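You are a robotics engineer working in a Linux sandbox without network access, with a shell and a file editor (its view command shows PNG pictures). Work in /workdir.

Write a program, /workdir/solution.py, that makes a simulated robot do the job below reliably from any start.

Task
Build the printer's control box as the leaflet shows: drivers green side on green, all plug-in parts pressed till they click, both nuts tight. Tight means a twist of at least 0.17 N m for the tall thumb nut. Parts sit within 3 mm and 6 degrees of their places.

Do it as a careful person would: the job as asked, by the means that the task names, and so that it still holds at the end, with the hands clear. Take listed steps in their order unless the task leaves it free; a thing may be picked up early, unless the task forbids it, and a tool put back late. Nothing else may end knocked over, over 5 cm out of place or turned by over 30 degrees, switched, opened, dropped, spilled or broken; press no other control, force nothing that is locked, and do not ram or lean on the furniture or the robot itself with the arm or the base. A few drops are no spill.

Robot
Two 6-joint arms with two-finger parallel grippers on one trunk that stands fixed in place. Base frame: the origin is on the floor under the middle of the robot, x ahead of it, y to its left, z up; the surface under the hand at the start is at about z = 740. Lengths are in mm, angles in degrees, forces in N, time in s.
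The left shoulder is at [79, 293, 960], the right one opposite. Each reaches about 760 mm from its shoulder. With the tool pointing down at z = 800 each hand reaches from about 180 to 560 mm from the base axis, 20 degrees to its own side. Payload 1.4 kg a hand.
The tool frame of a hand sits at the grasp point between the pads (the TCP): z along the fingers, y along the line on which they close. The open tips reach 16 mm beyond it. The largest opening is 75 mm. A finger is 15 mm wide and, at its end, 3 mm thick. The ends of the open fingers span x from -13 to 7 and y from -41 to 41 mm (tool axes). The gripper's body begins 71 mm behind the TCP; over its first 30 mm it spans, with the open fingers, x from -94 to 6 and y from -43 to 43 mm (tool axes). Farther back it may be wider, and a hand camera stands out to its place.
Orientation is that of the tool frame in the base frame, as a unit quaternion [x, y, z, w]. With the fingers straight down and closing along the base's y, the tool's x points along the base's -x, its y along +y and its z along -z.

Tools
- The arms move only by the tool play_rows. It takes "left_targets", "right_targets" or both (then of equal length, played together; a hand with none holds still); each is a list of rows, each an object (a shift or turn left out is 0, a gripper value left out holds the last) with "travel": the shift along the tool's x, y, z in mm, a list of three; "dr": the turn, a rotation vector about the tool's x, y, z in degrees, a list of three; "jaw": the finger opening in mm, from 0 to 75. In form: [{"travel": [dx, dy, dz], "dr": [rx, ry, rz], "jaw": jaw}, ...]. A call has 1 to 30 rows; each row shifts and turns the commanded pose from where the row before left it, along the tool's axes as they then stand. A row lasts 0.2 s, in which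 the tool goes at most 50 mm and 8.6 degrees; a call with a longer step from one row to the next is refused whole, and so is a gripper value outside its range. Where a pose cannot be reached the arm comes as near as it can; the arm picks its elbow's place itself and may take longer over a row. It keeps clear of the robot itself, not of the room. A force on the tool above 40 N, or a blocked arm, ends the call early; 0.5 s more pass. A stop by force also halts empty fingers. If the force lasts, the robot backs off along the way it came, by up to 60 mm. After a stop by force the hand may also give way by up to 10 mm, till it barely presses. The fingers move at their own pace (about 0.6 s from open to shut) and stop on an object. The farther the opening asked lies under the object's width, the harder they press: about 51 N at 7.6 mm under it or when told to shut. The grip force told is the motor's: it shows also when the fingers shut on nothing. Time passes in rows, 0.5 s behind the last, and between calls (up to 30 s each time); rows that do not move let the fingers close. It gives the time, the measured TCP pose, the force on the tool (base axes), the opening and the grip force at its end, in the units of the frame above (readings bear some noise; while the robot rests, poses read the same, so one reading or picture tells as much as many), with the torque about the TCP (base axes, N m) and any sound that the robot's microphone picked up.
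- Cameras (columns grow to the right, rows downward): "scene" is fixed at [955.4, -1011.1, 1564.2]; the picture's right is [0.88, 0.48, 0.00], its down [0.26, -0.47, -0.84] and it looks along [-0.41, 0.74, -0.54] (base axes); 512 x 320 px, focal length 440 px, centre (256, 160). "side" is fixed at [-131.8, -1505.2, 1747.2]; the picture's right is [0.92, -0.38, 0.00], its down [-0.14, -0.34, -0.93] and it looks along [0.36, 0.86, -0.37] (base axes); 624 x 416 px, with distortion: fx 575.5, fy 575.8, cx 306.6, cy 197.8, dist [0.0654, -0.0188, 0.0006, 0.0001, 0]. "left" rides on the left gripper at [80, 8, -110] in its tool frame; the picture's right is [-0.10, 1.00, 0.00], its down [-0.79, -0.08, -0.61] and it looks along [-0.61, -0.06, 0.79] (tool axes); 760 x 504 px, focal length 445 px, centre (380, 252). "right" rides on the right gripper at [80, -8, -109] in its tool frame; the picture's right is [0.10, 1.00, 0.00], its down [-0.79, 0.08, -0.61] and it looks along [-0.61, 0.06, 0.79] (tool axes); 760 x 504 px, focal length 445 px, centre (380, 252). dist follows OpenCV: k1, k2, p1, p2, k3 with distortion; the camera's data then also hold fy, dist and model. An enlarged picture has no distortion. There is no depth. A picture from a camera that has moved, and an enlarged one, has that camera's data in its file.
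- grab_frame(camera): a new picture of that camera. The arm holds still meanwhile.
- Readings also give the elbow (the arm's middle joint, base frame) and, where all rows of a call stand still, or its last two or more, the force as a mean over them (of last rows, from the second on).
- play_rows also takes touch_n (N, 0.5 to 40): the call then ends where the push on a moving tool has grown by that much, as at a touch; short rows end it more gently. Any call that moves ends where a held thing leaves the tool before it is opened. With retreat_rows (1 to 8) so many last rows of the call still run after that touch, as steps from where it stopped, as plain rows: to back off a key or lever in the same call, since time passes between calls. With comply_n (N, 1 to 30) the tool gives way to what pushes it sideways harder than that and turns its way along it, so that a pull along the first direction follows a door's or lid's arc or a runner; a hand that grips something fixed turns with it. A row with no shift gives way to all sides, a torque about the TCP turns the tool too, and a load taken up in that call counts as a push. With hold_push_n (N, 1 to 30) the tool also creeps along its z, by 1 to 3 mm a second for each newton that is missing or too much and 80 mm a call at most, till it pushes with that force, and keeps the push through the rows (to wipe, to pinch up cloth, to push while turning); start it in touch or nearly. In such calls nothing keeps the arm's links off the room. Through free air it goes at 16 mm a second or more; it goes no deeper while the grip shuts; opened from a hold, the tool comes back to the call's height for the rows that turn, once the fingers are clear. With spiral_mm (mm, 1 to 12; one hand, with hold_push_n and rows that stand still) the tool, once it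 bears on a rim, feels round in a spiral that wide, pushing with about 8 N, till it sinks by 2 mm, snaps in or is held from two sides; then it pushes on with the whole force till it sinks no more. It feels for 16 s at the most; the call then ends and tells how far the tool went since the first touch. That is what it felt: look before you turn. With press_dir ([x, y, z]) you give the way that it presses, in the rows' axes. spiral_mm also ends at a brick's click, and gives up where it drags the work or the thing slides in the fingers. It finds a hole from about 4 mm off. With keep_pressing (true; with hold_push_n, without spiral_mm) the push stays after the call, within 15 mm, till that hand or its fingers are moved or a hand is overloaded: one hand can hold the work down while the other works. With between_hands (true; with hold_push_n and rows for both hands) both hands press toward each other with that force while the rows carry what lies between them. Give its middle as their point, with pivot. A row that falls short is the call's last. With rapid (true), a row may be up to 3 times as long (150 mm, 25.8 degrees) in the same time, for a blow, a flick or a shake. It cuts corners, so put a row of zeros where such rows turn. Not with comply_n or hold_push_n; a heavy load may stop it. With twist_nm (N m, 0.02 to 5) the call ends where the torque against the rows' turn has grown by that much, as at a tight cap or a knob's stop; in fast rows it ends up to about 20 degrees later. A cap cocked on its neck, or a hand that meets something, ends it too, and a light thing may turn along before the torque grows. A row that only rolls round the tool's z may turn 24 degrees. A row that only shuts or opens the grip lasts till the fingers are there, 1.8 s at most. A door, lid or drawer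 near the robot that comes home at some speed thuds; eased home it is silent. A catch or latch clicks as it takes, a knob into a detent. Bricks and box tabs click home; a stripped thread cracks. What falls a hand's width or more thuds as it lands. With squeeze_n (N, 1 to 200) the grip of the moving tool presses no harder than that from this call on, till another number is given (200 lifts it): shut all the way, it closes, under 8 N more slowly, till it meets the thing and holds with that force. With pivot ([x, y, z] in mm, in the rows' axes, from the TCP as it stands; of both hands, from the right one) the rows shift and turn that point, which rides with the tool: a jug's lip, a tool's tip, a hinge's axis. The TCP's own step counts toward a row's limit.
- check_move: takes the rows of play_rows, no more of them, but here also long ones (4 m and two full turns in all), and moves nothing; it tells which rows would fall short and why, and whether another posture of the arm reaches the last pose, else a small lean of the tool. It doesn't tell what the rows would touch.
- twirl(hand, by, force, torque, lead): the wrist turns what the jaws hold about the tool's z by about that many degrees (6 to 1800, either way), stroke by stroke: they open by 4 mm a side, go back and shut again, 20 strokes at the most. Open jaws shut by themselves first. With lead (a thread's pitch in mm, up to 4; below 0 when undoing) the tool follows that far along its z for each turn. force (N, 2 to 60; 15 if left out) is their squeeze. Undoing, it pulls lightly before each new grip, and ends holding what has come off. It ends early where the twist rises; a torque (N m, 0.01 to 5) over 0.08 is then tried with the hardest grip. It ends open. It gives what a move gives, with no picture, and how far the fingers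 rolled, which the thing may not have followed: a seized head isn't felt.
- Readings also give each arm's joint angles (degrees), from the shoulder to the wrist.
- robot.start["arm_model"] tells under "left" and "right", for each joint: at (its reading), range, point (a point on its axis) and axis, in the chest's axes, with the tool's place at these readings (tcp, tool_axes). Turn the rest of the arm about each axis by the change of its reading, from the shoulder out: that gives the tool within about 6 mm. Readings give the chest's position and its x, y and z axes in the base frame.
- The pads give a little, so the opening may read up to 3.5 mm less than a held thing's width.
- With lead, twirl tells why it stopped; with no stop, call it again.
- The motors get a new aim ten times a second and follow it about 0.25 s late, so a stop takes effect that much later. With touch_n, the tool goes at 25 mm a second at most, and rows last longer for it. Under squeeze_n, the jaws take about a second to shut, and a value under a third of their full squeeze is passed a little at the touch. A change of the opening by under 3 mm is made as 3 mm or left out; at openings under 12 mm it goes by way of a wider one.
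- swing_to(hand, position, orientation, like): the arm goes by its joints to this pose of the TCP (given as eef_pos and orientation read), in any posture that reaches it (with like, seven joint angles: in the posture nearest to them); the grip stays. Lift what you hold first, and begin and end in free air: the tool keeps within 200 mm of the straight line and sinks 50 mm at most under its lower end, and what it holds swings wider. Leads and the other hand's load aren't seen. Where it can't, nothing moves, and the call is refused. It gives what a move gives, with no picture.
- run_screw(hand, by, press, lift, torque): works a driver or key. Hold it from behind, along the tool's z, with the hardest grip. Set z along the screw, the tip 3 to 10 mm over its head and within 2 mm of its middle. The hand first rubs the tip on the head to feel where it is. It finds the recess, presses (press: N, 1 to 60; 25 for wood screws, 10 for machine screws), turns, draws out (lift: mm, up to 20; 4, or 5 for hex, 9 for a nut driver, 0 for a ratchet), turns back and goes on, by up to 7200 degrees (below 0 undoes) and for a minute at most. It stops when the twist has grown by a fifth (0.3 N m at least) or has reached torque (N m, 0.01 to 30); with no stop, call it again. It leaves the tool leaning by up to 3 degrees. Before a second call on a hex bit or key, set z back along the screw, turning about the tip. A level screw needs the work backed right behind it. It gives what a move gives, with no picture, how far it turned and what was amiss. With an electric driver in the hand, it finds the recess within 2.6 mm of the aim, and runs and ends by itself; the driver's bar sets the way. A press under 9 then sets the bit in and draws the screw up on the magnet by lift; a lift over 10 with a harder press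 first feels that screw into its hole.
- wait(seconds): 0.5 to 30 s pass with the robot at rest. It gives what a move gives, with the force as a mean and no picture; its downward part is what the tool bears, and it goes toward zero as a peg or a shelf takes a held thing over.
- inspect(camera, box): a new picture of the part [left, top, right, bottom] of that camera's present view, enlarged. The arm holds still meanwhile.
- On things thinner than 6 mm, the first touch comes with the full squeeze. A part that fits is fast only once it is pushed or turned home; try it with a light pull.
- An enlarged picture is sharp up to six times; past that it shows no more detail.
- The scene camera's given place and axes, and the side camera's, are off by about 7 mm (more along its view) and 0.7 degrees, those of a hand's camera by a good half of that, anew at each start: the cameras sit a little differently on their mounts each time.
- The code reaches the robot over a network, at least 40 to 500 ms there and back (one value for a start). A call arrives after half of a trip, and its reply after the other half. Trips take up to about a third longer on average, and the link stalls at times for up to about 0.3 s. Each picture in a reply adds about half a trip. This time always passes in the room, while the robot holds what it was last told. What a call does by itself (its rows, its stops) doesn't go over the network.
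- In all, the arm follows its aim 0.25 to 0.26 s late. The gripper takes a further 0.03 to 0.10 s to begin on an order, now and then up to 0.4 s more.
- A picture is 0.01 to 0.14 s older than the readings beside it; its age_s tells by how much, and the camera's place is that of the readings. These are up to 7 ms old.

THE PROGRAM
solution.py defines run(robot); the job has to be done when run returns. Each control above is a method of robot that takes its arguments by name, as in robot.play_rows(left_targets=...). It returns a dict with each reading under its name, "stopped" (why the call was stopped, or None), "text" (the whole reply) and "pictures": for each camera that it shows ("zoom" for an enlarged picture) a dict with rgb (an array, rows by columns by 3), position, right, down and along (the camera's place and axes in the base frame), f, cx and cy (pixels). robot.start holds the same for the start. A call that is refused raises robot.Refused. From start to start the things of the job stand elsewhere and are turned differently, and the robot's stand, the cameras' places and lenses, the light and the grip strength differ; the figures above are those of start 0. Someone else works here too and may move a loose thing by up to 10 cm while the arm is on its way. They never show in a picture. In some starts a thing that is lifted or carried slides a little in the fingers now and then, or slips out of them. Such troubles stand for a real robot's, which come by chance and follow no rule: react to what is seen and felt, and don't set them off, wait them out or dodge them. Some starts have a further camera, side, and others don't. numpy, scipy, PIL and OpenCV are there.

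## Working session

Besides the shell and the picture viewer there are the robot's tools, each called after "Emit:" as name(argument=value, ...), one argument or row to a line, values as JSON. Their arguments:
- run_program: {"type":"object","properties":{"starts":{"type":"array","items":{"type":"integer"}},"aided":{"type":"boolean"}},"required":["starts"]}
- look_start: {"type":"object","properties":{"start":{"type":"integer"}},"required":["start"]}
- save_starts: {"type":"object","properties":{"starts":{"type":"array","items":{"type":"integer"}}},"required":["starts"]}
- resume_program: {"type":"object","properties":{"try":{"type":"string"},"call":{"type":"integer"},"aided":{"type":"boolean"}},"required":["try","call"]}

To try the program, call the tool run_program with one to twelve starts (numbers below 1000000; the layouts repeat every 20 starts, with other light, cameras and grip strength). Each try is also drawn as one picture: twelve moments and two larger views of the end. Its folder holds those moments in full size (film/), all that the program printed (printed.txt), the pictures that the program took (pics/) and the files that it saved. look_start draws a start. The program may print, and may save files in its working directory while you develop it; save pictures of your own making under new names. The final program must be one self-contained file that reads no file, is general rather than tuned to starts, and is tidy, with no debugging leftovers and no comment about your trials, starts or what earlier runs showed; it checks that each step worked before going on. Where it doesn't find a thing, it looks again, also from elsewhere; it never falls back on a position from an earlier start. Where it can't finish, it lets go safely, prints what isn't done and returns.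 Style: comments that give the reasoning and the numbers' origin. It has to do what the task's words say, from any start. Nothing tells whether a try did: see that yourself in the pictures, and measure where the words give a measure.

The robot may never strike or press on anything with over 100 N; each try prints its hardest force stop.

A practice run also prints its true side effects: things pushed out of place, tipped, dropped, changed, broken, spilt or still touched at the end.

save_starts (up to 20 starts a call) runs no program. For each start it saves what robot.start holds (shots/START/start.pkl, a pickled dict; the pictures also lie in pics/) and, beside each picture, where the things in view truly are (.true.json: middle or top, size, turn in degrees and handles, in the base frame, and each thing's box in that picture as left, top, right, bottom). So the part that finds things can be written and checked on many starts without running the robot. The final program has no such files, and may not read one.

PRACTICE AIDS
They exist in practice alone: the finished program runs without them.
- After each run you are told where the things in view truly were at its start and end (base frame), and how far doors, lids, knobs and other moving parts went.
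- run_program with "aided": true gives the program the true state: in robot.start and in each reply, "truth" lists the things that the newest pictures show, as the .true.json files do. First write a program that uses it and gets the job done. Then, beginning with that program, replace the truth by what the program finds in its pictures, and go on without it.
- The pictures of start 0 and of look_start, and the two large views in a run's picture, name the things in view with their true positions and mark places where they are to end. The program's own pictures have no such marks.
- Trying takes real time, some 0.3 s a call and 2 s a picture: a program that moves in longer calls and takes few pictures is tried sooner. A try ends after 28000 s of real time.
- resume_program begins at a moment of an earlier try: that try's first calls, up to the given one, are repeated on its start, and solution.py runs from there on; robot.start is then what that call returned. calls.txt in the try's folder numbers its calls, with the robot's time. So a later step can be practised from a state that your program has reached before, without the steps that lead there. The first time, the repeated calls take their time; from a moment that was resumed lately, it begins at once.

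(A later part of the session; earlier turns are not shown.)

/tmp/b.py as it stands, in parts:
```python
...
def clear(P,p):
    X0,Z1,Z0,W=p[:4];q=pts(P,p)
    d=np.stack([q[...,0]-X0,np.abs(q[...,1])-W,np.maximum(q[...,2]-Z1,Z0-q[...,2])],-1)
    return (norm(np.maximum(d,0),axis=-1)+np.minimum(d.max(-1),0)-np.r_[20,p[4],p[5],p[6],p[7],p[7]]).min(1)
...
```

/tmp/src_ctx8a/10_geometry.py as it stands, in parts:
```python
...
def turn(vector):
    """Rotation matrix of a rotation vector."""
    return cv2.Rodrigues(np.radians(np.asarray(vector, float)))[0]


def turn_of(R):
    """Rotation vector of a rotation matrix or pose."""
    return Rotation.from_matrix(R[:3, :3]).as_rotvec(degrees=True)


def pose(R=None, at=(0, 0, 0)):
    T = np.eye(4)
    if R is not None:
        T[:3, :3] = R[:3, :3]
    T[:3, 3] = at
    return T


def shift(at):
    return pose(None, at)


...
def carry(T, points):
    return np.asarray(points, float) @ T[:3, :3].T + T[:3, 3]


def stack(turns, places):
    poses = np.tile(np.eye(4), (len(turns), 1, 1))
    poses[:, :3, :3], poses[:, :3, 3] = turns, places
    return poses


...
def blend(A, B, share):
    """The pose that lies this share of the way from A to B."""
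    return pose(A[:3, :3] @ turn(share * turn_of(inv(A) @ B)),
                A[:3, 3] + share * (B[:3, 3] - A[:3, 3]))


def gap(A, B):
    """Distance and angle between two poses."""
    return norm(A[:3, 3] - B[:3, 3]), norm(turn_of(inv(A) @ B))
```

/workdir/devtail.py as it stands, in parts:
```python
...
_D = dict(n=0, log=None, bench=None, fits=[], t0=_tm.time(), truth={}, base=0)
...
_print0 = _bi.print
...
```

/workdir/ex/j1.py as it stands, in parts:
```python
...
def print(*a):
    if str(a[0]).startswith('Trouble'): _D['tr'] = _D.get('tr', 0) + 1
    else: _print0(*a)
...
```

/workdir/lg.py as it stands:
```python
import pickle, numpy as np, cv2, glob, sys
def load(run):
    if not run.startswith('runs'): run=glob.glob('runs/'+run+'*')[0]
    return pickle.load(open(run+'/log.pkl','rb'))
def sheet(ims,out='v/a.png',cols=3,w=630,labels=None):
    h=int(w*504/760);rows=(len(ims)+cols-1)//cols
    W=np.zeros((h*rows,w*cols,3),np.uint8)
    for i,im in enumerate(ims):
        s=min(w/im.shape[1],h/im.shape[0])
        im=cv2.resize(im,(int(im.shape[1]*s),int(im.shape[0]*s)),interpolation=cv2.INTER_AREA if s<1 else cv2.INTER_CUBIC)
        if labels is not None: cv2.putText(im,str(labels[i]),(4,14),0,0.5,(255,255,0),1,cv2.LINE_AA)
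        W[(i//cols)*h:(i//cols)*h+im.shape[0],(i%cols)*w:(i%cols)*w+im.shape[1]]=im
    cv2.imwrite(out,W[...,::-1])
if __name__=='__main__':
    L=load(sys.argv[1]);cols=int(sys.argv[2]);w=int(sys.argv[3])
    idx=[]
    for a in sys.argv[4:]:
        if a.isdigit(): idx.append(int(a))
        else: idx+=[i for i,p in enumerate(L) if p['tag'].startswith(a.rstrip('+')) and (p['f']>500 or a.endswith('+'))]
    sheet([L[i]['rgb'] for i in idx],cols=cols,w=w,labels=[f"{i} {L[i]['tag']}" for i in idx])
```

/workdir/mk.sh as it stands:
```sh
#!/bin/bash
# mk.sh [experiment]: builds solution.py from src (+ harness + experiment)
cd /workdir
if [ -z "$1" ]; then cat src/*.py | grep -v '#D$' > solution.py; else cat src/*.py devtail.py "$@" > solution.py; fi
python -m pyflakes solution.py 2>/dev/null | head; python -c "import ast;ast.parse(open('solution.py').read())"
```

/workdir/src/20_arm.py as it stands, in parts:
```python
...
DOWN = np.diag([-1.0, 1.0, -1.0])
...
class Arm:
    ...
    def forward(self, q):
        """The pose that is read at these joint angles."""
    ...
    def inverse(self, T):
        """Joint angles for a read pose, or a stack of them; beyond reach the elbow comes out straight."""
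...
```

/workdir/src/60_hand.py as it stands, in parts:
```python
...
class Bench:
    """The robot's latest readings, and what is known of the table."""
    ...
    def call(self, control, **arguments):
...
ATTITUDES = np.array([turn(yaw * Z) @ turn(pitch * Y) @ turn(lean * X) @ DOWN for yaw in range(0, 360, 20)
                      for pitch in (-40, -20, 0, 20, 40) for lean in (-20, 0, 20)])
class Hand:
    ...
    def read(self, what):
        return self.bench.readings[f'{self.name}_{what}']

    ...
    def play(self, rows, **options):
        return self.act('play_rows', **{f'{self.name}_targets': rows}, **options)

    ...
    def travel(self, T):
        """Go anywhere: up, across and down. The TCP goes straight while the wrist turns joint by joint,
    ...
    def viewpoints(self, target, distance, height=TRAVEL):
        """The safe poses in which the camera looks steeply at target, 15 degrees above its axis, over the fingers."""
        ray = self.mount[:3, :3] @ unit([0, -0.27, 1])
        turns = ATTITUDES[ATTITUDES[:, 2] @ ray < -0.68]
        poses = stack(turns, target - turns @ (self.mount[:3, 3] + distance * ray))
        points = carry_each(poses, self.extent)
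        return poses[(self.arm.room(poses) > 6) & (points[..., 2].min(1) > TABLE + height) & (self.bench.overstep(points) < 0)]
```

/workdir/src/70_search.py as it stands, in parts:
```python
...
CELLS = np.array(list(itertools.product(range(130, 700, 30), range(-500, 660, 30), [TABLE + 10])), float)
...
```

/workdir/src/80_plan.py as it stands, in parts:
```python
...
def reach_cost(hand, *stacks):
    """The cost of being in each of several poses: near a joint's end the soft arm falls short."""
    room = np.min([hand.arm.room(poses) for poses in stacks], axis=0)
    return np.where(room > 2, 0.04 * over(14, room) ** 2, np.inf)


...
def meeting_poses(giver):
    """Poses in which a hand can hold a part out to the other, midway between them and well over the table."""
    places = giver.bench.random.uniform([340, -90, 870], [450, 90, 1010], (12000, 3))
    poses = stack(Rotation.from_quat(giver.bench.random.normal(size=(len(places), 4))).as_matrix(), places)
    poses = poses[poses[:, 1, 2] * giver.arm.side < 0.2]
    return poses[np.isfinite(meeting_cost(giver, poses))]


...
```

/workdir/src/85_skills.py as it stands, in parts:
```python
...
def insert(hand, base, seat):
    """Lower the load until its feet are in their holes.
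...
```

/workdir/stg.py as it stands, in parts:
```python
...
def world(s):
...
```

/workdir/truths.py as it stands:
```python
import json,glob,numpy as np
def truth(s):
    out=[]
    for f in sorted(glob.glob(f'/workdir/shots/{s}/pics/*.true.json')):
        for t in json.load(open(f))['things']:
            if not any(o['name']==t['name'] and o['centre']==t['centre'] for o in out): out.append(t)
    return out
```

```bash
cd /workdir && cat src/90_job.py devtail.py
```

```text
# ---------------------------------------------------------------------------
# The job
# ---------------------------------------------------------------------------

WANTED = {CASE: 1, CARD: 1, HOOD: 1, DRIVER: 4, TERMINAL: 1, FUSE: 1, NUT: 2}


class Job:
    TRIES = 14

    def __init__(self, robot):
        self.bench, self.done, self.staged = Bench(robot), 0, None

    def known(self, kind):
        """The parts of a kind that have been found; if none is loose, look for more first."""
        bench = self.bench
        if all(part in bench.built for part in bench.parts if part.kind is kind):
            survey(bench, {kind: sum(part.kind is kind for part in bench.parts) + 1})
        parts = [part for part in bench.parts if part.kind is kind and part not in bench.built]
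        if not parts:
            raise Trouble(f'no {kind.name} is to be found')
        return parts

    def built(self, kind):
        return next(part for part in self.bench.built if part.kind is kind)

    def find_again(self, part):
        """Search for a lost part, first near where it was."""
        bench = self.bench
        if part in bench.built:
            part.lost, part = False, bench.top
            part.lost = True
        count = sum(other.kind is part.kind and not other.lost for other in bench.parts)
        if survey(bench, {part.kind: count + 1}, near=part.middle):
            raise Trouble(f'the {part.kind.name} is not to be found again')
        found = bench.parts.pop()
        twin = min(part.kind.twins, key=lambda twin: gap(found.T @ twin, part.T)[1])
        if max(gap(found.T @ twin, part.T)) > 20:
            part.failed = []
        bench.move(part, found.T @ twin)
        part.lost, part.votes = False, found.votes

    def put_aside(self, hand):
        """Set the load down on the freest ground that this hand reaches, and let go."""
        bench, part = self.bench, hand.load
        places = CELLS[(CELLS[:, 0] > 370) & (CELLS[:, 0] < bench.ground[:, 0].max() - 60) & (np.abs(CELLS[:, 1]) < 330)]
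        taken = np.vstack([carry(other.T, other.kind.bulk.points) for other in bench.parts if other is not part])
        free = np.minimum(norm(places[:, None, :2] - taken[:, :2], axis=2).min(1), part.kind.shape.radius + 60)
        turns = ATTITUDES[tilt_of(ATTITUDES) < 25]
        poses = stack(np.tile(turns, (len(places), 1, 1)), np.repeat(places + 40 * Z, len(turns), axis=0))
        tipped = tilt_of(poses @ inv(hand.hold.T) @ flip(X)) * (not part.kind.small)
        T = poses[(reach_cost(hand, poses) + tilt_of(poses) / 5 + tipped - np.repeat(free, len(turns))).argmin()]
        hand.other.withdraw()
        hand.travel(shift((TABLE + 35 - carry(T, hand.extent)[:, 2].min()) * Z) @ T)
        push(hand, 3, rows=25)
        part.lost, part.failed = True, []
        release(hand)

    def recover(self):
        """After trouble, make sure of what the hands hold and of where the parts are."""
        for hand in self.bench.hands:
            if hand.load and hand.opening < 0.8:
                hand.load.lost, hand.load = True, None
            if hand.load:
                lift(hand)
                # After much trouble with one hold, it is best to begin afresh.
                with contextlib.suppress(Trouble):
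                    if len(hand.load.failed) < 4:
                        check_load(hand)
                        continue
                self.put_aside(hand)
        for part in [part for part in self.bench.parts if part.lost]:
            if part.lost:
                self.find_again(part)

    def attempt(self, step, *arguments):
        for tries in range(self.TRIES):
            try:
                if tries or any(part.lost for part in self.bench.parts):
                    self.recover()
                return step(*arguments)
            except Trouble as trouble:
                print(f'Trouble: {trouble}')
                L('TROUBLE', trouble)  #D
        raise Trouble(f'gave up after {self.TRIES} tries')

    def stage_case(self):
        """The hands can point straight down only near the robot. Pull the case there by an ear, if need be."""
        bench = self.bench
        bench.built = bench.built or self.known(CASE)
        case, steps = self.built(CASE), STEPS[self.done:]
        loads = [(self.known(kind)[0], seat) for kind, _, seat in steps if not kind.small]
        for moves in range(3):
            options = case_options(bench, case, loads, [seat for kind, _, seat in steps if kind is NUT])
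            move, work, hand, i, goal = min(options, key=lambda option: option[0] * (1 + 2 * moves) + option[1])
            L('stage', options[0][1], move, work, hand and hand.name, goal[:3, 3], heading(goal[:3, 0]))  #D
            if hand is None:
                break
            hand.other.withdraw()
            take(hand, case, Grasp(pick_options(hand, case)[1][i], CASE.grasps[i].width))
            start, held = case.T, inv(case.T) @ hand.T
            goal = shift((start - goal)[2, 3] * Z) @ goal
            n = int(max(gap(start, goal)[0] / 12, gap(start, goal)[1] / 4)) + 1
            way = [blend(start, goal, (k + 1) / n) for k in range(n)]
            try:
                hand.follow([T @ held for T in way], pace=20)
                hand.settle(goal @ held, 4, tries=1)
                hand.play([{}] * 5, comply_n=1)
            finally:
                # Whatever lay close to the way may have been pushed along.
                for part in bench.parts:
                    part.lost |= min(CASE.bulk.clearance(carry(inv(T), part.corners)).min() for T in way) < 15
                case.lost = True
                let_go(hand, 50)
            self.recover()
        self.staged = case.T

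    def rehearse(self, hand, base, T):
        """A large part will hide the case. So measure that now, with the empty hand just over pose T."""
        hand.other.withdraw()
        hand.travel(shift(40 * Z) @ T)
        hand.set_jaws(75)
        inner = self.bench.built[1:2]
        if not all(hand.measure(part, 14, (8, 3)) for part in inner or [base]):
            base.lost = True
            raise Trouble(f'the {base.kind.name} is not where it was')
        hand.measure(base, 3, (2, 1))

    def pick_best(self, kind, base, seat):
        """Pick the part, hand and grasp that lead to the seat most easily."""
        bench, options = self.bench, []
        for part in self.known(kind):
            to_go = costs_to_go(bench, part, base.T @ seat)
            for hand in bench.hands:
                costs, poses = pick_options(hand, part)
                i = (costs + to_go[hand]).argmin()
                options.append((costs[i] + to_go[hand][i], hand, part, Grasp(poses[i], kind.grasps[i].width)))
        cost, hand, part, grasp = min(options, key=lambda option: option[0])
        if not np.isfinite(cost):
            part.lost = True
            raise Trouble(f'no way shows to take the {kind.name}')
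        L('pick', kind.name, '%.1f' % cost, hand.name, part.middle, desc(grasp))  #D
        if not kind.small and norm(part.middle - base.middle) > 60:
            twin = finish_options(hand, part, [grasp], base.T @ seat)[1][0]
            self.rehearse(hand, base, base.T @ seat @ twin @ grasp.T)
        pick(hand, part, grasp)
        return hand

    def fetch(self, kind, base, seat):
        """Get a part into a hand, held so that it can be set in. Returns the hand, and the seat as the part fits it."""
        bench = self.bench
        hand = next((hand for hand in bench.hands if hand.load), None) or self.pick_best(kind, base, seat)
        part = hand.load
        for _ in range(5):
            costs, twins = finish_options(hand, part, [hand.hold], base.T @ seat)
            onward = np.full(1, np.inf)
            if kind.small:
                onward = pass_costs(kind, [hand.hold], kind.grasps)[0] + costs_to_go(bench, part, base.T @ seat)[hand.other]
                onward += [10 * sum(map(grasp.likeness, part.failed)) for grasp in kind.grasps]
            L('holding', desc(hand.hold), 'finish %.1f onward %.1f' % (costs[0], onward.min()))  #D
            if costs[0] + 12 * sum(map(hand.hold.likeness, part.failed)) <= min(onward.min(), 45):
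                return hand, seat @ twins[0]
            poses, options = meeting_poses(hand), [(np.inf, None, None)]
            for i in np.argsort(onward)[:min(16, np.isfinite(onward).sum())]:
                cost, T = meeting(hand, poses, inv(hand.hold.T) @ kind.grasps[i].T)
                options.append((onward[i] + cost, kind.grasps[i], T))
            cost, grasp, T = min(options, key=lambda option: option[0])
            if grasp is None:
                break
            L('pass %.1f' % cost, desc(grasp), T[:3, 3], T[:3, 2] * 100)  #D
            hand_over(hand, grasp, T)
            hand = hand.other
        self.put_aside(hand)
        raise Trouble(f'the {kind.name} could not be turned in the hands')

    def set_in(self, kind, base, seat):
        """Fetch a part and set it on its seat. Returns the hand, the part and the seat as the part fits it."""
        hand, seat = self.fetch(kind, base, seat)
        checkpoint(self, 'holding ' + kind.name)  #D
        self.bench.heard = ''
        insert(hand, base, seat)
        checkpoint(self, 'inserted ' + kind.name)  #D
        return hand, hand.load, seat

    def lay(self, kind, base, seat):
        """Card and hood lie loosely on their pins."""
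        hand, part, seat = self.set_in(kind, base, seat)
        release(hand)
        if not sits(hand, part, base, seat):
            part.lost = True
            raise Trouble(f'the {kind.name} does not sit in its place')
        self.bench.build_in(part, base.T @ seat)

    def plug(self, kind, base, seat):
        """The small parts click. Where a jolt or the picture leaves a doubt, press once more from above."""
        hand, part, seat = self.set_in(kind, base, seat)
        press_home(hand)
        sure = release(hand) & sits(hand, part, base, seat)
        self.bench.build_in(part, base.T @ seat)
        if not sure:
            with contextlib.suppress(Trouble):
                bear_on(hand, pose(hand.T, carry(part.T, kind.bulk.corners[:, 2].max() * Z)) @ shift(-TIP * Z), 28)
            with contextlib.suppress(Trouble):
                lift(hand)

    def fasten(self, kind, hood, seat):
        """Start a nut, unless that has been done. Then one hand turns it, and the other keeps the box from spinning along."""
        bench = self.bench
        if bench.built[-1].kind is not kind or gap(bench.built[-1].T, hood.T @ seat)[0] > 20:
            hand, nut, _ = self.set_in(kind, hood, seat)
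            wind(hand, nut.T, FIRST_TURN, hold_push_n=3, press_dir=hand.downward)
            release(hand)
            bench.build_in(nut, hood.T @ seat @ shift(6 * Z))
            checkpoint(self, 'started')  #D
        nut, (cost, hand, grasp, stroke, holder) = bench.built[-1], fastening_plan(bench, hood.T, seat)
        if not np.isfinite(cost):
            self.stage_case()
            raise Trouble('the hands do not reach the nut')
        L('tighten', cost, hand.name, stroke, tilt_of(grasp), holder[:3, 3], holder[:3, 2] * 100)  #D
        hand.withdraw()
        try:
            bear_on(hand.other, holder, 20, keep_pressing=True)
            screw_down(hand, nut, hood, seat, grasp, stroke)
            nut.T = hood.T @ seat
            extra(hand, nut, hood, seat, grasp, stroke)  #D
        finally:
            for each in (hand, hand.other):
                with contextlib.suppress(Trouble):
                    lift(each)
                    each.withdraw()

    def install(self, kind, base_kind, seat):
        """One step of the leaflet. Should the box have been moved, it may first have to be pulled back."""
        if not any(hand.load for hand in self.bench.hands) and max(gap(self.staged, self.built(CASE).T)) > 30:
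            self.stage_case()
        (self.fasten if kind is NUT else self.plug if kind.small else self.lay)(kind, self.built(base_kind), seat)

    def prepare(self):
        self.attempt(calibrate_on_card, self.bench)
        self.attempt(survey, self.bench, WANTED)
        checkpoint(self, 'surveyed')  #D
        self.attempt(self.stage_case)
        checkpoint(self, 'staged')  #D

    def build(self):
        for step in STEPS[self.done:]:
            self.attempt(self.install, *step)
            self.done += 1
            checkpoint(self, 'done %d' % self.done)  #D

    def clear_hands(self):
        for hand in self.bench.hands:
            with contextlib.suppress(Trouble):
                if hand.load:
                    self.put_aside(hand)
                hand.withdraw()


def run(robot):
    job = Job(robot)
    try:
        job.prepare()
        job.build()
        print('The control box is built.')
    except Trouble as trouble:
        print(f'Stopped: {trouble}. Not done: {", ".join(kind.name for kind, _, _ in STEPS[job.done:])}.')
    finally:
        job.clear_hands()


# ======================= development harness (never part of the final program) =======================
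import builtins as _bi, pickle as _pk, time as _tm, os as _os, sys as _sys, traceback as _tb
np.set_printoptions(precision=1, suppress=True, linewidth=200)
_D = dict(n=0, log=None, bench=None, fits=[], t0=_tm.time(), truth={}, base=0)
def L(*a):
    if _D['log'] is None: _D['log'] = open('log.txt', 'w')
    b = _D['bench']
    _bi.print('%4d %6.0f' % (_D['n'], b.readings.get('time_s', 0) if b else 0), *a, file=_D['log'], flush=True)
KINDS = {k.name: k for k in (DRIVER, TERMINAL, FUSE, NUT, CARD, HOOD, CASE)}
_TN = {'motor driver': 'motor driver', 'terminal block': 'terminal block', 'fuse': 'flat fuse', 'thumb nut': 'tall thumb nut', 'card': 'controller card', 'hood': 'fan hood', 'case': 'controller case'}
_call0 = Bench.call
def _call(self, control, **a):
    _D['bench'] = self; _D['n'] += 1
    r = _call0(self, control, **a)
    if r.get('truth') and control in ('grab_frame', 'inspect'): _D['truth'] = r['truth']
    if control in ('grab_frame', 'inspect'): _D['k'] = _D.get('k', -1) + 1
    else:
        ex = [l for l in r['text'].split('\n') if l and not l.startswith(('time_s', 'left_', 'right_', 'chest', 'left joints', 'right joints', 'truth', 'head pan'))]
        h = a.get('hand') or ('left' if 'left_targets' in a else 'right')
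        rows = a.get(h + '_targets', [])
        L('   .', control if control != 'play_rows' else '', h[0], len(rows), 'd', np.sum([x.get('travel', [0, 0, 0]) for x in rows] + [[0, 0, 0]], 0), [x['jaw'] for x in rows if 'jaw' in x] or '',
          {k: v for k, v in a.items() if 'targets' not in k and k != 'hand'} or '', 'at', np.array(r[h + '_eef_pos']), 'F', np.array(r[h + '_contact_force']), 'w', r[h + '_grip_width'], r['stopped'] or '', ' | '.join(ex)[:300])
    return r
Bench.call = _call
_view0 = View.__init__
def _view(self, picture, white):
    _view0(self, picture, white); self.n = _D['n']; self.rgb = picture['rgb']; self.meta = dict(n=_D['n'], k=_D['k'], f=picture['f'], cx=picture['cx'], cy=picture['cy'], white=white)
View.__init__ = _view
def _sname(sh):
    for k in KINDS.values():
        if sh in k.looks: return k.name
    return ('fingers', round(2 * (np.abs(sh.corners[:, 1]).min() + .2)))
def _draw(tag, shape, F, view, blockers):
    im = view.rgb.copy()
    o = Outline(shape, F.T, view, blockers, 3000)
    for u in view.pixel(carry(F.T, o.points)): cv2.circle(im, (int((u[0] - .5) * 16), int((u[1] - .5) * 16)), 18, (255, 0, 255), -1, cv2.LINE_AA, 4)
    cv2.putText(im, '%d %s q%.2f a%.2f n%d' % (view.n, tag, F.quality, F.agreement, F.count), (5, 24), 0, .8, (255, 255, 0), 2, cv2.LINE_AA)
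    _os.makedirs('fits', exist_ok=True); cv2.imwrite('fits/%04d_%s.jpg' % (view.n, tag.replace(' ', '_')), im[..., ::-1], [1, 85])
def _terr(kind, T):
    ts = [t for t in _D['truth'] if t['name'] == _TN[kind.name]]
    if not ts: return ''
    m = carry(T, kind.shape.middle); t = min(ts, key=lambda t: norm(m - t['centre']))
    return 'vs truth %s yaw %.0f/%.0f tilt %.0f/%.0f' % (m - t['centre'], heading(T[:3, 0]), t['yaw'], angle(T[:3, 2], Z), t['tilt'])
def _keep(fn, rec):
    with open('fits.pkl', 'ab') as f: _pk.dump((fn, rec), f)
_track0, _rec0, _case0, _meas0, _ident0 = track, recognise, recognise_case, Hand.measure, identify
def track(shape, T, views, blockers, reach, doubt):
    F = _track0(shape, T, views, blockers, reach, doubt)
    nut = shape in NUT.looks[1:]
    if nut and F.score <= _D['F'].score: return F
    _D['F'] = F
    _keep('track', dict(shape=_sname(shape), T=T, views=[v.meta for v in views], blockers=[(_sname(s), P) for s, P in blockers], reach=reach, doubt=doubt, out=F.T, q=F.quality, a=F.agreement))
    _draw(str(_sname(shape)), shape, F, views[0], blockers); return F
def recognise(kind, view, place, up, blockers):
    F = _rec0(kind, view, place, up, blockers); _D['F'] = F
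    _keep('recognise', dict(shape=kind.name, views=[view.meta], place=place, up=up, blockers=[(_sname(s), P) for s, P in blockers], out=F.T, q=F.quality, a=F.agreement))
    _draw('new ' + kind.name, kind.shape, F, view, blockers); return F
def recognise_case(view, back, blockers):
    F = _case0(view, back, blockers); _D['F'] = F
    _keep('case', dict(shape='case', views=[view.meta], back=back, blockers=[(_sname(s), P) for s, P in blockers], out=F.T, q=F.quality, a=F.agreement))
    _draw('new case', CASE.shape, F, view, blockers); return F
def _meas(self, part, *a, **k):
    T0 = part.T; ok = _meas0(self, part, *a, **k); F = _D['F']; P = self.eye @ F.T; m = part.kind.shape.middle
    L('measure', self.name[0], part.kind.name, 'OK' if ok else 'BAD', 'q%.2f a%.2f n%d' % (F.quality, F.agreement, F.count), 'moved(tool)', self.T[:3, :3].T @ (carry(P, m) - carry(T0, m)), self.T[:3, :3].T @ turn_of(P @ inv(T0)), _terr(part.kind, P), 'v%.2f' % part.votes if part.kind.handed else '')
    return ok
Hand.measure = _meas
def identify(hand, kind, place, *a, **k):
    p = _ident0(hand, kind, place, *a, **k); F = _D['F']; P = hand.eye @ F.T
    L('identify', hand.name[0], kind.name, 'OK' if p[0] else 'BAD', place, 'q%.2f a%.2f n%d' % (F.quality, F.agreement, F.count), 'low %.0f' % (carry(P, kind.bulk.corners)[:, 2].min() - TABLE), _terr(kind, P)); return p
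_cal0 = calibrate
def calibrate(s):
    r = _cal0(s); L('calibrate', r, [(a.offsets, a.foot_shift) for a in dict.fromkeys(a for a, _, _ in s)]); return r
class _P(_pk.Pickler):
    def persistent_id(self, o):
        if isinstance(o, Kind): return ('kind', o.name)
        if o is _D['robot']: return ('robot', 0)
        if isinstance(o, type) and o.__name__ in ('Bench', 'Hand', 'Arm', 'Part', 'Grasp', 'Job'): return ('cls', o.__name__)
def _plain(o, memo):
    if id(o) in memo: return ('ref', memo[id(o)])
    if isinstance(o, Kind): return ('kind', o.name)
    if o is _D['robot']: return ('robot',)
    if type(o).__name__ in ('Bench', 'Hand', 'Arm', 'Part', 'Grasp', 'Job'):
        memo[id(o)] = k = len(memo); return ('obj', k, type(o).__name__, {a: _plain(v, memo) for a, v in o.__dict__.items() if a != 'readings'})
    if isinstance(o, (list, tuple)): return ('list', isinstance(o, tuple), [_plain(v, memo) for v in o])
    if isinstance(o, dict): return ('dict', [(_plain(k, memo), _plain(v, memo)) for k, v in o.items()])
    return ('val', o)
def _rich(p, memo):
    t = p[0]
    if t == 'ref': return memo[p[1]]
    if t == 'kind': return KINDS[p[1]]
    if t == 'robot': return _D['robot']
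    if t == 'obj':
        memo[p[1]] = o = object.__new__(globals()[p[2]])
        for a, v in p[3].items(): o.__dict__[a] = _rich(v, memo)
        return o
    if t == 'list': return (tuple if p[1] else list)(_rich(v, memo) for v in p[2])
    if t == 'dict': return {_rich(k, memo): _rich(v, memo) for k, v in p[1]}
    return p[1]
def checkpoint(o, tag=''):
    _os.makedirs('ck', exist_ok=True); b = _D['bench']
    _pk.dump((_D['n'], _plain(o, {}), {k: v for k, v in b.readings.items() if k not in ('pictures', 'truth')}), open('ck/%d.pkl' % _D['n'], 'wb')); L('== checkpoint', _D['n'], tag)
def restore(path):
    n, p, r = _pk.load(open(path, 'rb')); o = _rich(p, {}); b = o if isinstance(o, Bench) else o.bench
    b.readings = dict(r); b.readings.update(_D['robot'].start if _D['robot'] else {}); _D['n'] = n; _D['bench'] = b; return o
_print0 = _bi.print
def desc(g): return 'w%.0f pad%s a%+.0f'%(g.width,carry(g.T,[1,0,12]),angle(g.T[:3,2],-Z)*np.sign(g.T[2,0]+1e-6))
def off(hand, base, seat):
    D = inv(base.T @ seat) @ hand.load.T; return 'off %s %s' % (D[:3, 3], turn_of(D))
def peek(cam, at, half=60, tag='peek'):
    """a zoom of the scene camera, for the record only"""
    p = _D['robot'].start['pictures'].get(cam) or _D.get('scene'); d = np.array(at) - p['position']
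    u = np.array([d @ p['right'], d @ p['down']]) / (d @ p['along']) * p['f'] + [p['cx'], p['cy']]
    _D['bench'].call('inspect', camera=cam, box=[float(v) for v in (u[0] - half, u[1] - half * .625, u[0] + half, u[1] + half * .625)])
def tru(name, near=None):
    ts = [t for t in _D['bench'].readings.get('truth', []) if name in t['name'] and (near is None or norm(near.middle - t['centre']) < 40)]
    return ' '.join('<%d %d %d y%d t%d>' % (*t['centre'], t['yaw'], t['tilt']) for t in ts)
def extra(*a): pass
```

```bash
cd /workdir && sleep 60; cat /tmp/smoke.txt; tail -5 /tmp/smoke/log.txt | cut -c1-200; cat fake.py; cat stg.py; cat cks.py; ls runs 2>/dev/null | tail -12; ls
```

```text
SKIP 0 Trouble('gave up after 1 tries')
cut
troubles 1 real 7 cpu 8
ok 6.731188535690308
  38     71    .  r 17 d [  79.2 -283.   -57.7]   at [ 250. -440.  970.] F [0.5 0.2 0.4] w 75.0  
  39     74    .  l 11 d [-246.5  -26.9   59.2]   at [503.  406.2 948.2] F [-0.3  0.1 -0.3] w 75.0  
  40     74 TROUBLE the card could not be seen well enough to calibrate the arms
  40     74 SKIP Trouble('gave up after 1 tries') 
  41     76    .  l 11 d [243.6  26.9 -69.8]   at [250. 440. 970.] F [-0.3  0.1 -0.3] w 75.0  
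"""A kinematic stand-in with blank pictures, to catch plain bugs and to time the planning."""
import pickle,numpy as np
class Fake:
    class Refused(Exception): pass
    def __init__(s,G,start=0):
        s.G=G;s.start=pickle.load(open(f'/workdir/shots/{start}/start.pkl','rb'));s.r={k:v for k,v in s.start.items() if k!='pictures'};s.r.update(text='',stopped=None)
    def play_rows(s,**k):
        G=s.G
        for h in('left','right'):
            T=G['pose'](G['Rotation'].from_quat(s.r[h+'_orientation']).as_matrix(),s.r[h+'_eef_pos'])
            rows=k.get(h+'_targets',[]);assert len(rows)<=30
            for r in rows:
                assert np.linalg.norm(r.get('travel',[0]))<=50 and np.linalg.norm(r.get('dr',[0]))<=8.6
                T=T@G['pose'](G['turn'](r.get('dr',[0,0,0])),r.get('travel',[0,0,0]));s.r['time_s']+=.2
                if 'jaw' in r:s.r[h+'_grip_width']=r['jaw']
            s.r[h+'_orientation']=G['Rotation'].from_matrix(T[:3,:3]).as_quat();s.r[h+'_eef_pos']=T[:3,3]
        return dict(s.r)
    def grab_frame(s,camera): return dict(s.r,pictures={camera:s.start['pictures'][camera]})
    def inspect(s,camera,box): return dict(s.r,pictures={'zoom':s.start['pictures'][camera]})
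from dev import *
from fake import Fake
from truths import truth
KN={'controller case':CASE,'controller card':CARD,'fan hood':HOOD}
def world(s):
    b=Bench(Fake(globals(),s))
    for t in truth(s):
        k=next((k for n,k in KN.items() if t['name'].startswith(n)),None)
        if k:
            T=pose(turn(t['yaw']*Z),t['centre'])@shift(-k.shape.middle)
            if k is CASE: T[2,3]=TABLE
            b.add(Part(k,T))
        elif any(n in t['name'] for n in('driver','terminal','fuse','nut')): b.add(Part(TERMINAL,shift(t['centre'])))
    return b
if __name__=='__main__':
  for s in map(int,sys.argv[1:]):
    b=world(s);g=lambda k:next(p for p in b.parts if p.kind is k)
    case=g(CASE);b.built=[case];t0=time.time()
    o=case_options(b,case,[(g(CARD),CARD_SEAT),(g(HOOD),HOOD_SEAT)],NUT_SEATS)
    move,work,hand,i,goal=min(o,key=lambda o:o[0]+o[1])
    print(s,'from',case.T[:2,3].round(),round(heading(case.T[:3,0])),'w0 %.0f'%o[0][1],'->',hand and hand.name,goal[:2,3].round(),round(heading(goal[:3,0])),'move %.0f work %.0f'%(move,work),
      [('%.1f'%c,h.name[0],int(tilt_of(g_)),st,int(tilt_of(T))) for c,h,g_,st,T in [fastening_plan(b,goal@HOOD_SEAT,seat) for seat in NUT_SEATS]],'%.0fs'%(time.time()-t0),flush=True)
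from dev import *
exec(open('/workdir/devtail.py').read().replace("open('log.txt', 'w')","open('/tmp/log.txt','w')").replace("'fits.pkl'","'/tmp/fits.pkl'").replace("'fits","'/tmp/fits"))
_D['robot']=None
def load_ck(run,n): return restore('/workdir/runs/%s/ck/%s.pkl'%(run,n))
021_start4
021_start5
021_start6
021_start8
022_start0
022_start1
022_start2
022_start3
022_start4
022_start5
022_start6
022_start8
all.txt
bak_ctx7a
cks.py
dev.py
devtail.py
ed.py
ev.py
ev2.py
ex
fake.py
kin_test.py
lg.py
lo.sh
lst.py
mk.sh
models_dev.py
mont.py
mt.py
mt2.py
mt3.py
off.py
pf.py
pics
pq.py
rect.py
rs.sh
runs
sh.py
shots
smoke.py
solution.py
src
start0
stg.py
truths.py
v
```

```bash
cd /workdir && cat dev.py | head -20; cat > /tmp/tr.py <<'E'
import sys; sys.path.insert(0,'/workdir')
from dev import *
from fake import Fake
from stg import world
b=world(3); rng=np.random.default_rng(1)
rob=b.robot
log=[]
orig=rob.play_rows
def pr(**k):
    for h in b.hands:
        T=h.reading
        for r in k.get(h.name+'_targets',[]):
            T=T@pose(turn(r.get('dr',[0,0,0])),r.get('travel',[0,0,0])); log.append((h.arm.inverse(T),T))
    return orig(**k)
rob.play_rows=pr
worst=[]
for h in b.hands:
    h.other.travel(h.other.rest)
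    mp=meeting_poses(h)
    vp=np.vstack([h.viewpoints(t,370,130) for t in CELLS[::37]])
    low=stack(ATTITUDES[rng.integers(len(ATTITUDES),size=4000)],rng.uniform([330,-350,750],[680,350,800],(4000,3)))
    low=low[np.isfinite(reach_cost(h,low,low@shift(-45*Z)))]@shift(-45*Z)
    print(len(mp),len(vp),len(low))
    for i in range(200):
        S=[mp,vp,low,h.rest[None]][rng.integers(4)]
        T=S[rng.integers(len(S))]; log.clear(); q0=h.q
        try: h.travel(T)
        except Trouble as t: print('T',t)
        q=np.array([q0]+[l[0] for l in log]); 
        worst.append((np.abs(np.diff(q,axis=0)).max(),q[:,2].min(),q[:,4].min(),q[:,4].max(),np.abs(q[:,3]).max(),len(q),gap(h.T,T)[0],min(carry(l[1],h.extent)[:,2].min() for l in log)))
w=np.array(worst); np.set_printoptions(precision=1,suppress=True)
print(np.percentile(w,[0,5,50,95,99,100],axis=0))
E
export OMP_NUM_THREADS=1; (python stg.py $(seq 0 19) > /tmp/stg.txt 2>&1 &); time python /tmp/tr.py
```

```text
import pickle, glob, time, sys, os
for _f in sorted(glob.glob('/workdir/src/[1-9]*.py')): exec(compile(open(_f).read(),_f,'exec'))
from lg import load, sheet
np.set_printoptions(precision=2,suppress=True,linewidth=170)
def camT(p): 
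    u,s,vt=np.linalg.svd(np.c_[p['right'],p['down'],p['along']]);return pose(u@vt,p['position'])
def draw(p,items,im=None,col=(255,0,255),k=1):
    im=p['rgb'].copy() if im is None else im
    if k!=1 and im.shape[0]==p['rgb'].shape[0]: im=cv2.resize(im,None,fx=k,fy=k,interpolation=cv2.INTER_CUBIC)
    v=View(p,(1,1,1))
    for shape,T in items:
        o=Outline(shape,T,v,(),most=5000)
        for u in v.pixel(carry(T,o.points)): cv2.circle(im,(int((u[0]*k-.5)*16),int((u[1]*k-.5)*16)),14,col,-1,cv2.LINE_AA,4)
    return im
def pnp(p,obj,pix):
    K=np.array([[p['f'],0,p['cx']],[0,p['f'],p['cy']],[0,0,1]])
    ok,r,t=cv2.solvePnP(np.float64(obj),np.float64(pix),K,None,flags=cv2.SOLVEPNP_SQPNP)
    r,t=cv2.solvePnPRefineLM(np.float64(obj),np.float64(pix),K,None,r,t)
    return pose(cv2.Rodrigues(r)[0],t.ravel())
def rectify(p,T,z,xr,yr,s):
1182 517 764
1212 377 870
[[  0.   31.6  19.8  47.9  12.4   5.    0.  757.9]
 [  0.   50.9  29.8  73.3  36.9   5.    0.  777.4]
 [  6.8  90.1  81.   96.5  73.1  21.    0.  861.3]
 [ 10.9 119.5 103.6 128.9  80.7  40.    0.  954. ]
 [ 16.3 136.3 116.5 142.7  87.   55.    0.  954. ]
 [ 18.8 146.4 118.8 154.8  88.2  62.    0.  954. ]]
real	0m15.766s
user	0m15.284s
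sys	0m0.109s
```

```bash
cd /workdir && cat /tmp/stg.txt; W=200 ./lo.sh 022_start1 | grep -nE "TROUBLE|SKIP|checkpoint.*(done|staged)" | cut -c1-150 | head -60; cat lo.sh; cat ed.py
```

```text
0 from [564.  50.] -90 w0 57 -> left [420.  50.] -90 move 4 work 7 [('2.3', 'l', 0, 140, 27), ('2.3', 'r', 0, 140, 27)] 11s
1 from [529.  96.] 83 w0 52 -> left [390.  96.] 68 move 3 work 9 [('2.3', 'r', 0, 140, 27), ('2.4', 'l', 0, 140, 27)] 9s
69: 138 359 == checkpoint 138 staged
73: 150 400 TROUBLE the right hand does not get to the card
80: 166 431 TROUBLE something is in the way beside the card
123: 224 538 == checkpoint 224 done 1
128: 238 574 TROUBLE something is in the way beside the motor driver
133: 250 594 TROUBLE something is in the way beside the motor driver
138: 263 618 TROUBLE something is in the way beside the motor driver
143: 273 639 TROUBLE something is in the way beside the motor driver
148: 284 659 TROUBLE something is in the way beside the motor driver
153: 297 682 TROUBLE something is in the way beside the motor driver
158: 310 704 TROUBLE something is in the way beside the motor driver
163: 322 727 TROUBLE something is in the way beside the motor driver
166: 325 740 TROUBLE the motor driver is turned otherwise than it seemed
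171: 336 759 TROUBLE something is in the way beside the motor driver
175: 347 790 TROUBLE the motor driver is not where it was
181: 366 840 TROUBLE something is in the way beside the motor driver
186: 379 872 TROUBLE something is in the way beside the motor driver
191: 392 897 TROUBLE something is in the way beside the motor driver
192: 392 897 SKIP Trouble('gave up after 14 tries') 
193: 393 901 == checkpoint 393 done 2
198: 404 921 TROUBLE something is in the way beside the motor driver
203: 415 940 TROUBLE something is in the way beside the motor driver
208: 426 960 TROUBLE something is in the way beside the motor driver
212: 435 990 TROUBLE the motor driver is not where it was
218: 453 1036 TROUBLE something is in the way beside the motor driver
223: 467 1060 TROUBLE something is in the way beside the motor driver
228: 479 1083 TROUBLE something is in the way beside the motor driver
233: 492 1105 TROUBLE something is in the way beside the motor driver
237: 499 1123 TROUBLE the motor driver is not where it was
242: 512 1155 TROUBLE the motor driver is not where it was
248: 528 1191 TROUBLE something is in the way beside the motor driver
252: 534 1216 TROUBLE the motor driver is not where it was
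257: 547 1250 TROUBLE the motor driver is not where it was
263: 562 1286 TROUBLE something is in the way beside the motor driver
264: 562 1286 SKIP Trouble('gave up after 14 tries') 
265: 563 1291 == checkpoint 563 done 3
269: 572 1314 TROUBLE the motor driver is not where it was
275: 589 1348 TROUBLE something is in the way beside the motor driver
280: 602 1370 TROUBLE something is in the way beside the motor driver
285: 614 1391 TROUBLE something is in the way beside the motor driver
290: 624 1409 TROUBLE something is in the way beside the motor driver
294: 632 1435 TROUBLE the motor driver is not where it was
326: 700 1574 == checkpoint 700 done 4
330: 709 1598 TROUBLE the motor driver is not where it was
338: 737 1672 TROUBLE the left hand was stopped: stopped in row 30 (left hand): the arm was blocked; the commanded pose is now the measured one
341: 744 1692 TROUBLE the right hand was stopped: stopped in row 23 (right hand): the force on the tool passed its limit at 58 N (the readings are fro
347: 767 1743 TROUBLE the left hand was stopped: stopped in row 6 (left hand): the force on the tool passed its limit at 40 N (the readings are from a
350: 771 1750 TROUBLE the left hand was stopped: stopped in row 4 (left hand): the force on the tool passed its limit at 47 N (the readings are from a
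377: 821 1853 == checkpoint 821 done 5
380: 827 1879 TROUBLE the terminal block is turned otherwise than it seemed
385: 836 1892 TROUBLE something is in the way beside the terminal block
390: 846 1912 TROUBLE something is in the way beside the terminal block
395: 858 1934 TROUBLE something is in the way beside the terminal block
400: 866 1946 TROUBLE something is in the way beside the terminal block
405: 875 1964 TROUBLE something is in the way beside the terminal block
410: 885 1984 TROUBLE something is in the way beside the terminal block
415: 897 2005 TROUBLE something is in the way beside the terminal block
420: 907 2025 TROUBLE something is in the way beside the terminal block
425: 916 2043 TROUBLE something is in the way beside the terminal block
427: 918 2049 TROUBLE the right hand does not get to the terminal block
#!/bin/bash
# lo.sh run [from [to]] [-m]: the log without (or with -m: with) the motion lines
f=$(ls -d /workdir/runs/$1)/log.txt; a=${2:-0}; b=${3:-99999}
awk -v a=$a -v b=$b -v m=$4 '$1>=a && $1<=b && (m=="-m" || $3!=".")' $f | sed 's/array//g; s/np.float64//g; s/  */ /g; s/\[ /[/g; s/ \]/]/g' | cut -c1-${W:-190}
def sub(f, old, new, n=1):
    import glob
    p=glob.glob('/workdir/src/%s*'%f)[0];s=open(p).read()
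    assert s.count(old)>=1,('missing',old)
    assert n!=1 or s.count(old)==1,('many',old)
    open(p,'w').write(s.replace(old,new))
def between(f, start, end, new):
    import glob
    p=glob.glob('/workdir/src/%s*'%f)[0];s=open(p).read()
    a=s.index(start);b=s.index(end,a+1) if end else len(s)
    open(p,'w').write(s[:a]+new+s[b:])
```

```bash
cd /workdir && cat > ex/t.py <<'E'
def run(robot):
    _D['robot'] = robot
    b = Bench(robot); h = b.hands[1]
    def show(tag):
        _print0(tag, np.delete(h.read('joint angles'), 2), h.q, np.array(h.read('eef_pos')), b.readings['stopped'])
    def raw(P):
        here = h.reading; n = int(max(gap(here, P)[0] / 35, gap(here, P)[1] / 8)) + 1
        ps = [blend(here, P, i / n) for i in range(n + 1)]
        rows = [{'travel': (inv(a) @ c)[:3, 3].tolist(), 'dr': turn_of(inv(a) @ c).tolist()} for a, c in zip(ps, ps[1:])] + [{}]
        for k in range(0, len(rows), 30): h.play(rows[k:k + 30])
    def swing(T):
        q = h.arm.inverse(T)
        try:
            r = b.call('swing_to', hand=h.name, position=T[:3, 3].tolist(), orientation=Rotation.from_matrix(T[:3, :3]).as_quat().tolist(), like=np.insert(q, 2, 0).tolist())
            _print0([l for l in r['text'].split('\n') if not l.startswith(('left_', 'right_', 'chest'))])
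        except Trouble as t: _print0('refused', t)
        show('swung')
    show('start')
    h.travel(h.arm.forward(np.array([0, 40, 36, 60, 90, 0.]))); show('far')
    raw(shift([30, 0, 30]) @ h.reading); show('beyond')
    raw(h.arm.forward(np.array([0, 30, 70, 60, 90, 0.]))); show('back')
    swing(h.rest)
    h.travel(h.arm.forward(np.array([0, 10, 90, 0, 160, 0.]))); show('j5')
    raw(h.arm.forward(np.array([0, 10, 90, 0, 190, 0.]))); show('j5 beyond')
    raw(h.arm.forward(np.array([0, 10, 90, -170, 160, 170.]))); show('other side')
    try: h.travel(h.rest)
    except Trouble as t: _print0(t)
    show('travel')
    swing(h.rest)
    h.travel(pose(DOWN, [450, -100, 880])); show('mid')
    swing(h.rest)
E
./mk.sh ex/t.py; cat /tmp/stg.txt
```

```text
0 from [564.  50.] -90 w0 57 -> left [420.  50.] -90 move 4 work 7 [('2.3', 'l', 0, 140, 27), ('2.3', 'r', 0, 140, 27)] 11s
1 from [529.  96.] 83 w0 52 -> left [390.  96.] 68 move 3 work 9 [('2.3', 'r', 0, 140, 27), ('2.4', 'l', 0, 140, 27)] 9s
2 from [455. 154.] -168 w0 30 -> left [390. 154.] 102 move 7 work 9 [('3.9', 'r', 11, 100, 27), ('2.4', 'l', 0, 140, 27)] 7s
```

Emit:
run_program(
  starts=[1],
  aided=true,
)

```text
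start 1: the program ran to its end; ended at 30 s after 11 calls; force stops 0; side effects: none; picture: runs/023_start1/film.png
truly, at the start (base frame, mm): controller case middle [533.0, 95.0, 754.0], turned 83.0 degrees; controller card middle [558.0, -97.0, 759.0], turned -170.0 degrees; fan hood middle [476.0, 491.0, 768.0], turned 131.0 degrees; motor driver middle [416.0, -279.0, 754.0], turned -150.0 degrees; motor driver middle [432.0, -310.0, 754.0], turned 79.0 degrees; motor driver middle [500.0, -238.0, 758.0], turned -147.0 degrees; motor driver middle [416.0, -222.0, 754.0], turned -168.0 degrees; flat fuse middle [509.0, -336.0, 745.0], turned 12.0 degrees; terminal block middle [570.0, -310.0, 745.0], turned -15.0 degrees; tall thumb nut middle [469.0, 335.0, 756.0], turned -82.0 degrees; tall thumb nut middle [435.0, 254.0, 756.0], turned 26.0 degrees; fan hood board middle [438.0, 378.0, 743.0], turned -92.0 degrees; circuit parts board middle [460.0, -180.0, 747.0], turned -90.0 degrees; orange t-shirt middle [661.0, -472.0, 776.0], its own corners (two of the hem, then the upper outer ends) [[665.0, -551.0, 745.0], [657.0, -479.0, 745.0], [759.0, -423.0, 745.0], [584.0, -527.0, 745.0]], the middle of its top edge [683.0, -388.0, 749.0], 21% lying open; laundry bin middle [670.0, -475.0, 782.0], turned 0.0 degrees
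truly, at the end (base frame, mm): controller case middle [533.0, 95.0, 754.0], turned 83.0 degrees; controller card middle [558.0, -97.0, 759.0], turned -170.0 degrees; fan hood middle [476.0, 491.0, 768.0], turned 131.0 degrees; motor driver middle [416.0, -279.0, 754.0], turned -150.0 degrees; motor driver middle [432.0, -310.0, 754.0], turned 79.0 degrees; motor driver middle [500.0, -238.0, 758.0], turned -147.0 degrees; motor driver middle [416.0, -222.0, 754.0], turned -168.0 degrees; flat fuse middle [509.0, -336.0, 745.0], turned 12.0 degrees; terminal block middle [570.0, -310.0, 745.0], turned -15.0 degrees; tall thumb nut middle [469.0, 335.0, 756.0], turned -82.0 degrees; tall thumb nut middle [435.0, 254.0, 756.0], turned 26.0 degrees; fan hood board middle [438.0, 378.0, 743.0], turned -92.0 degrees; circuit parts board middle [460.0, -180.0, 747.0], turned -90.0 degrees
start [-32.5   5.8 103.5  70.7  90.5 -32.1] [-32.5   5.9 103.5  70.7  90.5 -32.2] [ 266.1 -461.   957.8] None
far [ 0.  41.  34.2 60.6 89.8 -0.4] [-0.  40.9 34.5 60.5 89.8 -0.3] [ 610.6 -300.2 1076.4] None
beyond [-0.1 49.1 17.4 69.1 89.8 -0.4] [-0.1 48.9 17.7 68.9 89.8 -0.4] [ 616.9 -301.  1083.2] None
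back [ 0.1 30.1 70.1 60.2 90.1  0.4] [ 0.1 30.1 70.1 60.2 90.1  0.5] [ 503.6 -299.   963.3] None
['time_s: 8.6']
swung [-31.    0.1 106.7  72.8  90.3 -30.7] [-31.   -0.  106.8  72.8  90.3 -30.6] [ 250.2 -441.3  970.1] None
j5 [  0.1   9.8  89.7   2.2 159.5   0.8] [  0.1   9.8  89.6   2.1 159.5   0.7] [ 498.1 -454.6 1169.4] None
j5 beyond [  0.8  10.5  86.9  10.8 177.3   8.5] [  0.8  10.5  87.1  10.  177.4   7.8] [ 451.3 -460.4 1178.6] None
other side [  0.6  10.5  84.9  18.6 177.5  14.1] [  0.6  10.7  84.6  19.5 177.5  14.8] [ 446.2 -461.6 1179.5] None
travel [-30.8  -0.5 106.5  73.6  90.5 -30.1] [-30.8  -0.6 106.5  73.5  90.5 -30.2] [ 248.6 -439.6  974. ] None
['time_s: 24.4']
swung [-31.    0.  106.7  73.3  90.  -30.6] [-31.1   0.  106.6  73.4  90.  -30.6] [ 249.1 -440.   971.1] None
mid [25.1 50.6 54.7 74.4 89.9 24.4] [25.1 50.5 54.9 74.2 89.9 24.3] [448.3 -97.7 880.3] None
['time_s: 30.2']
swung [-31.    0.5 106.4  72.9  90.3 -30.7] [-31.    0.4 106.4  72.9  90.2 -30.7] [ 251.4 -441.8  970.2] None
```

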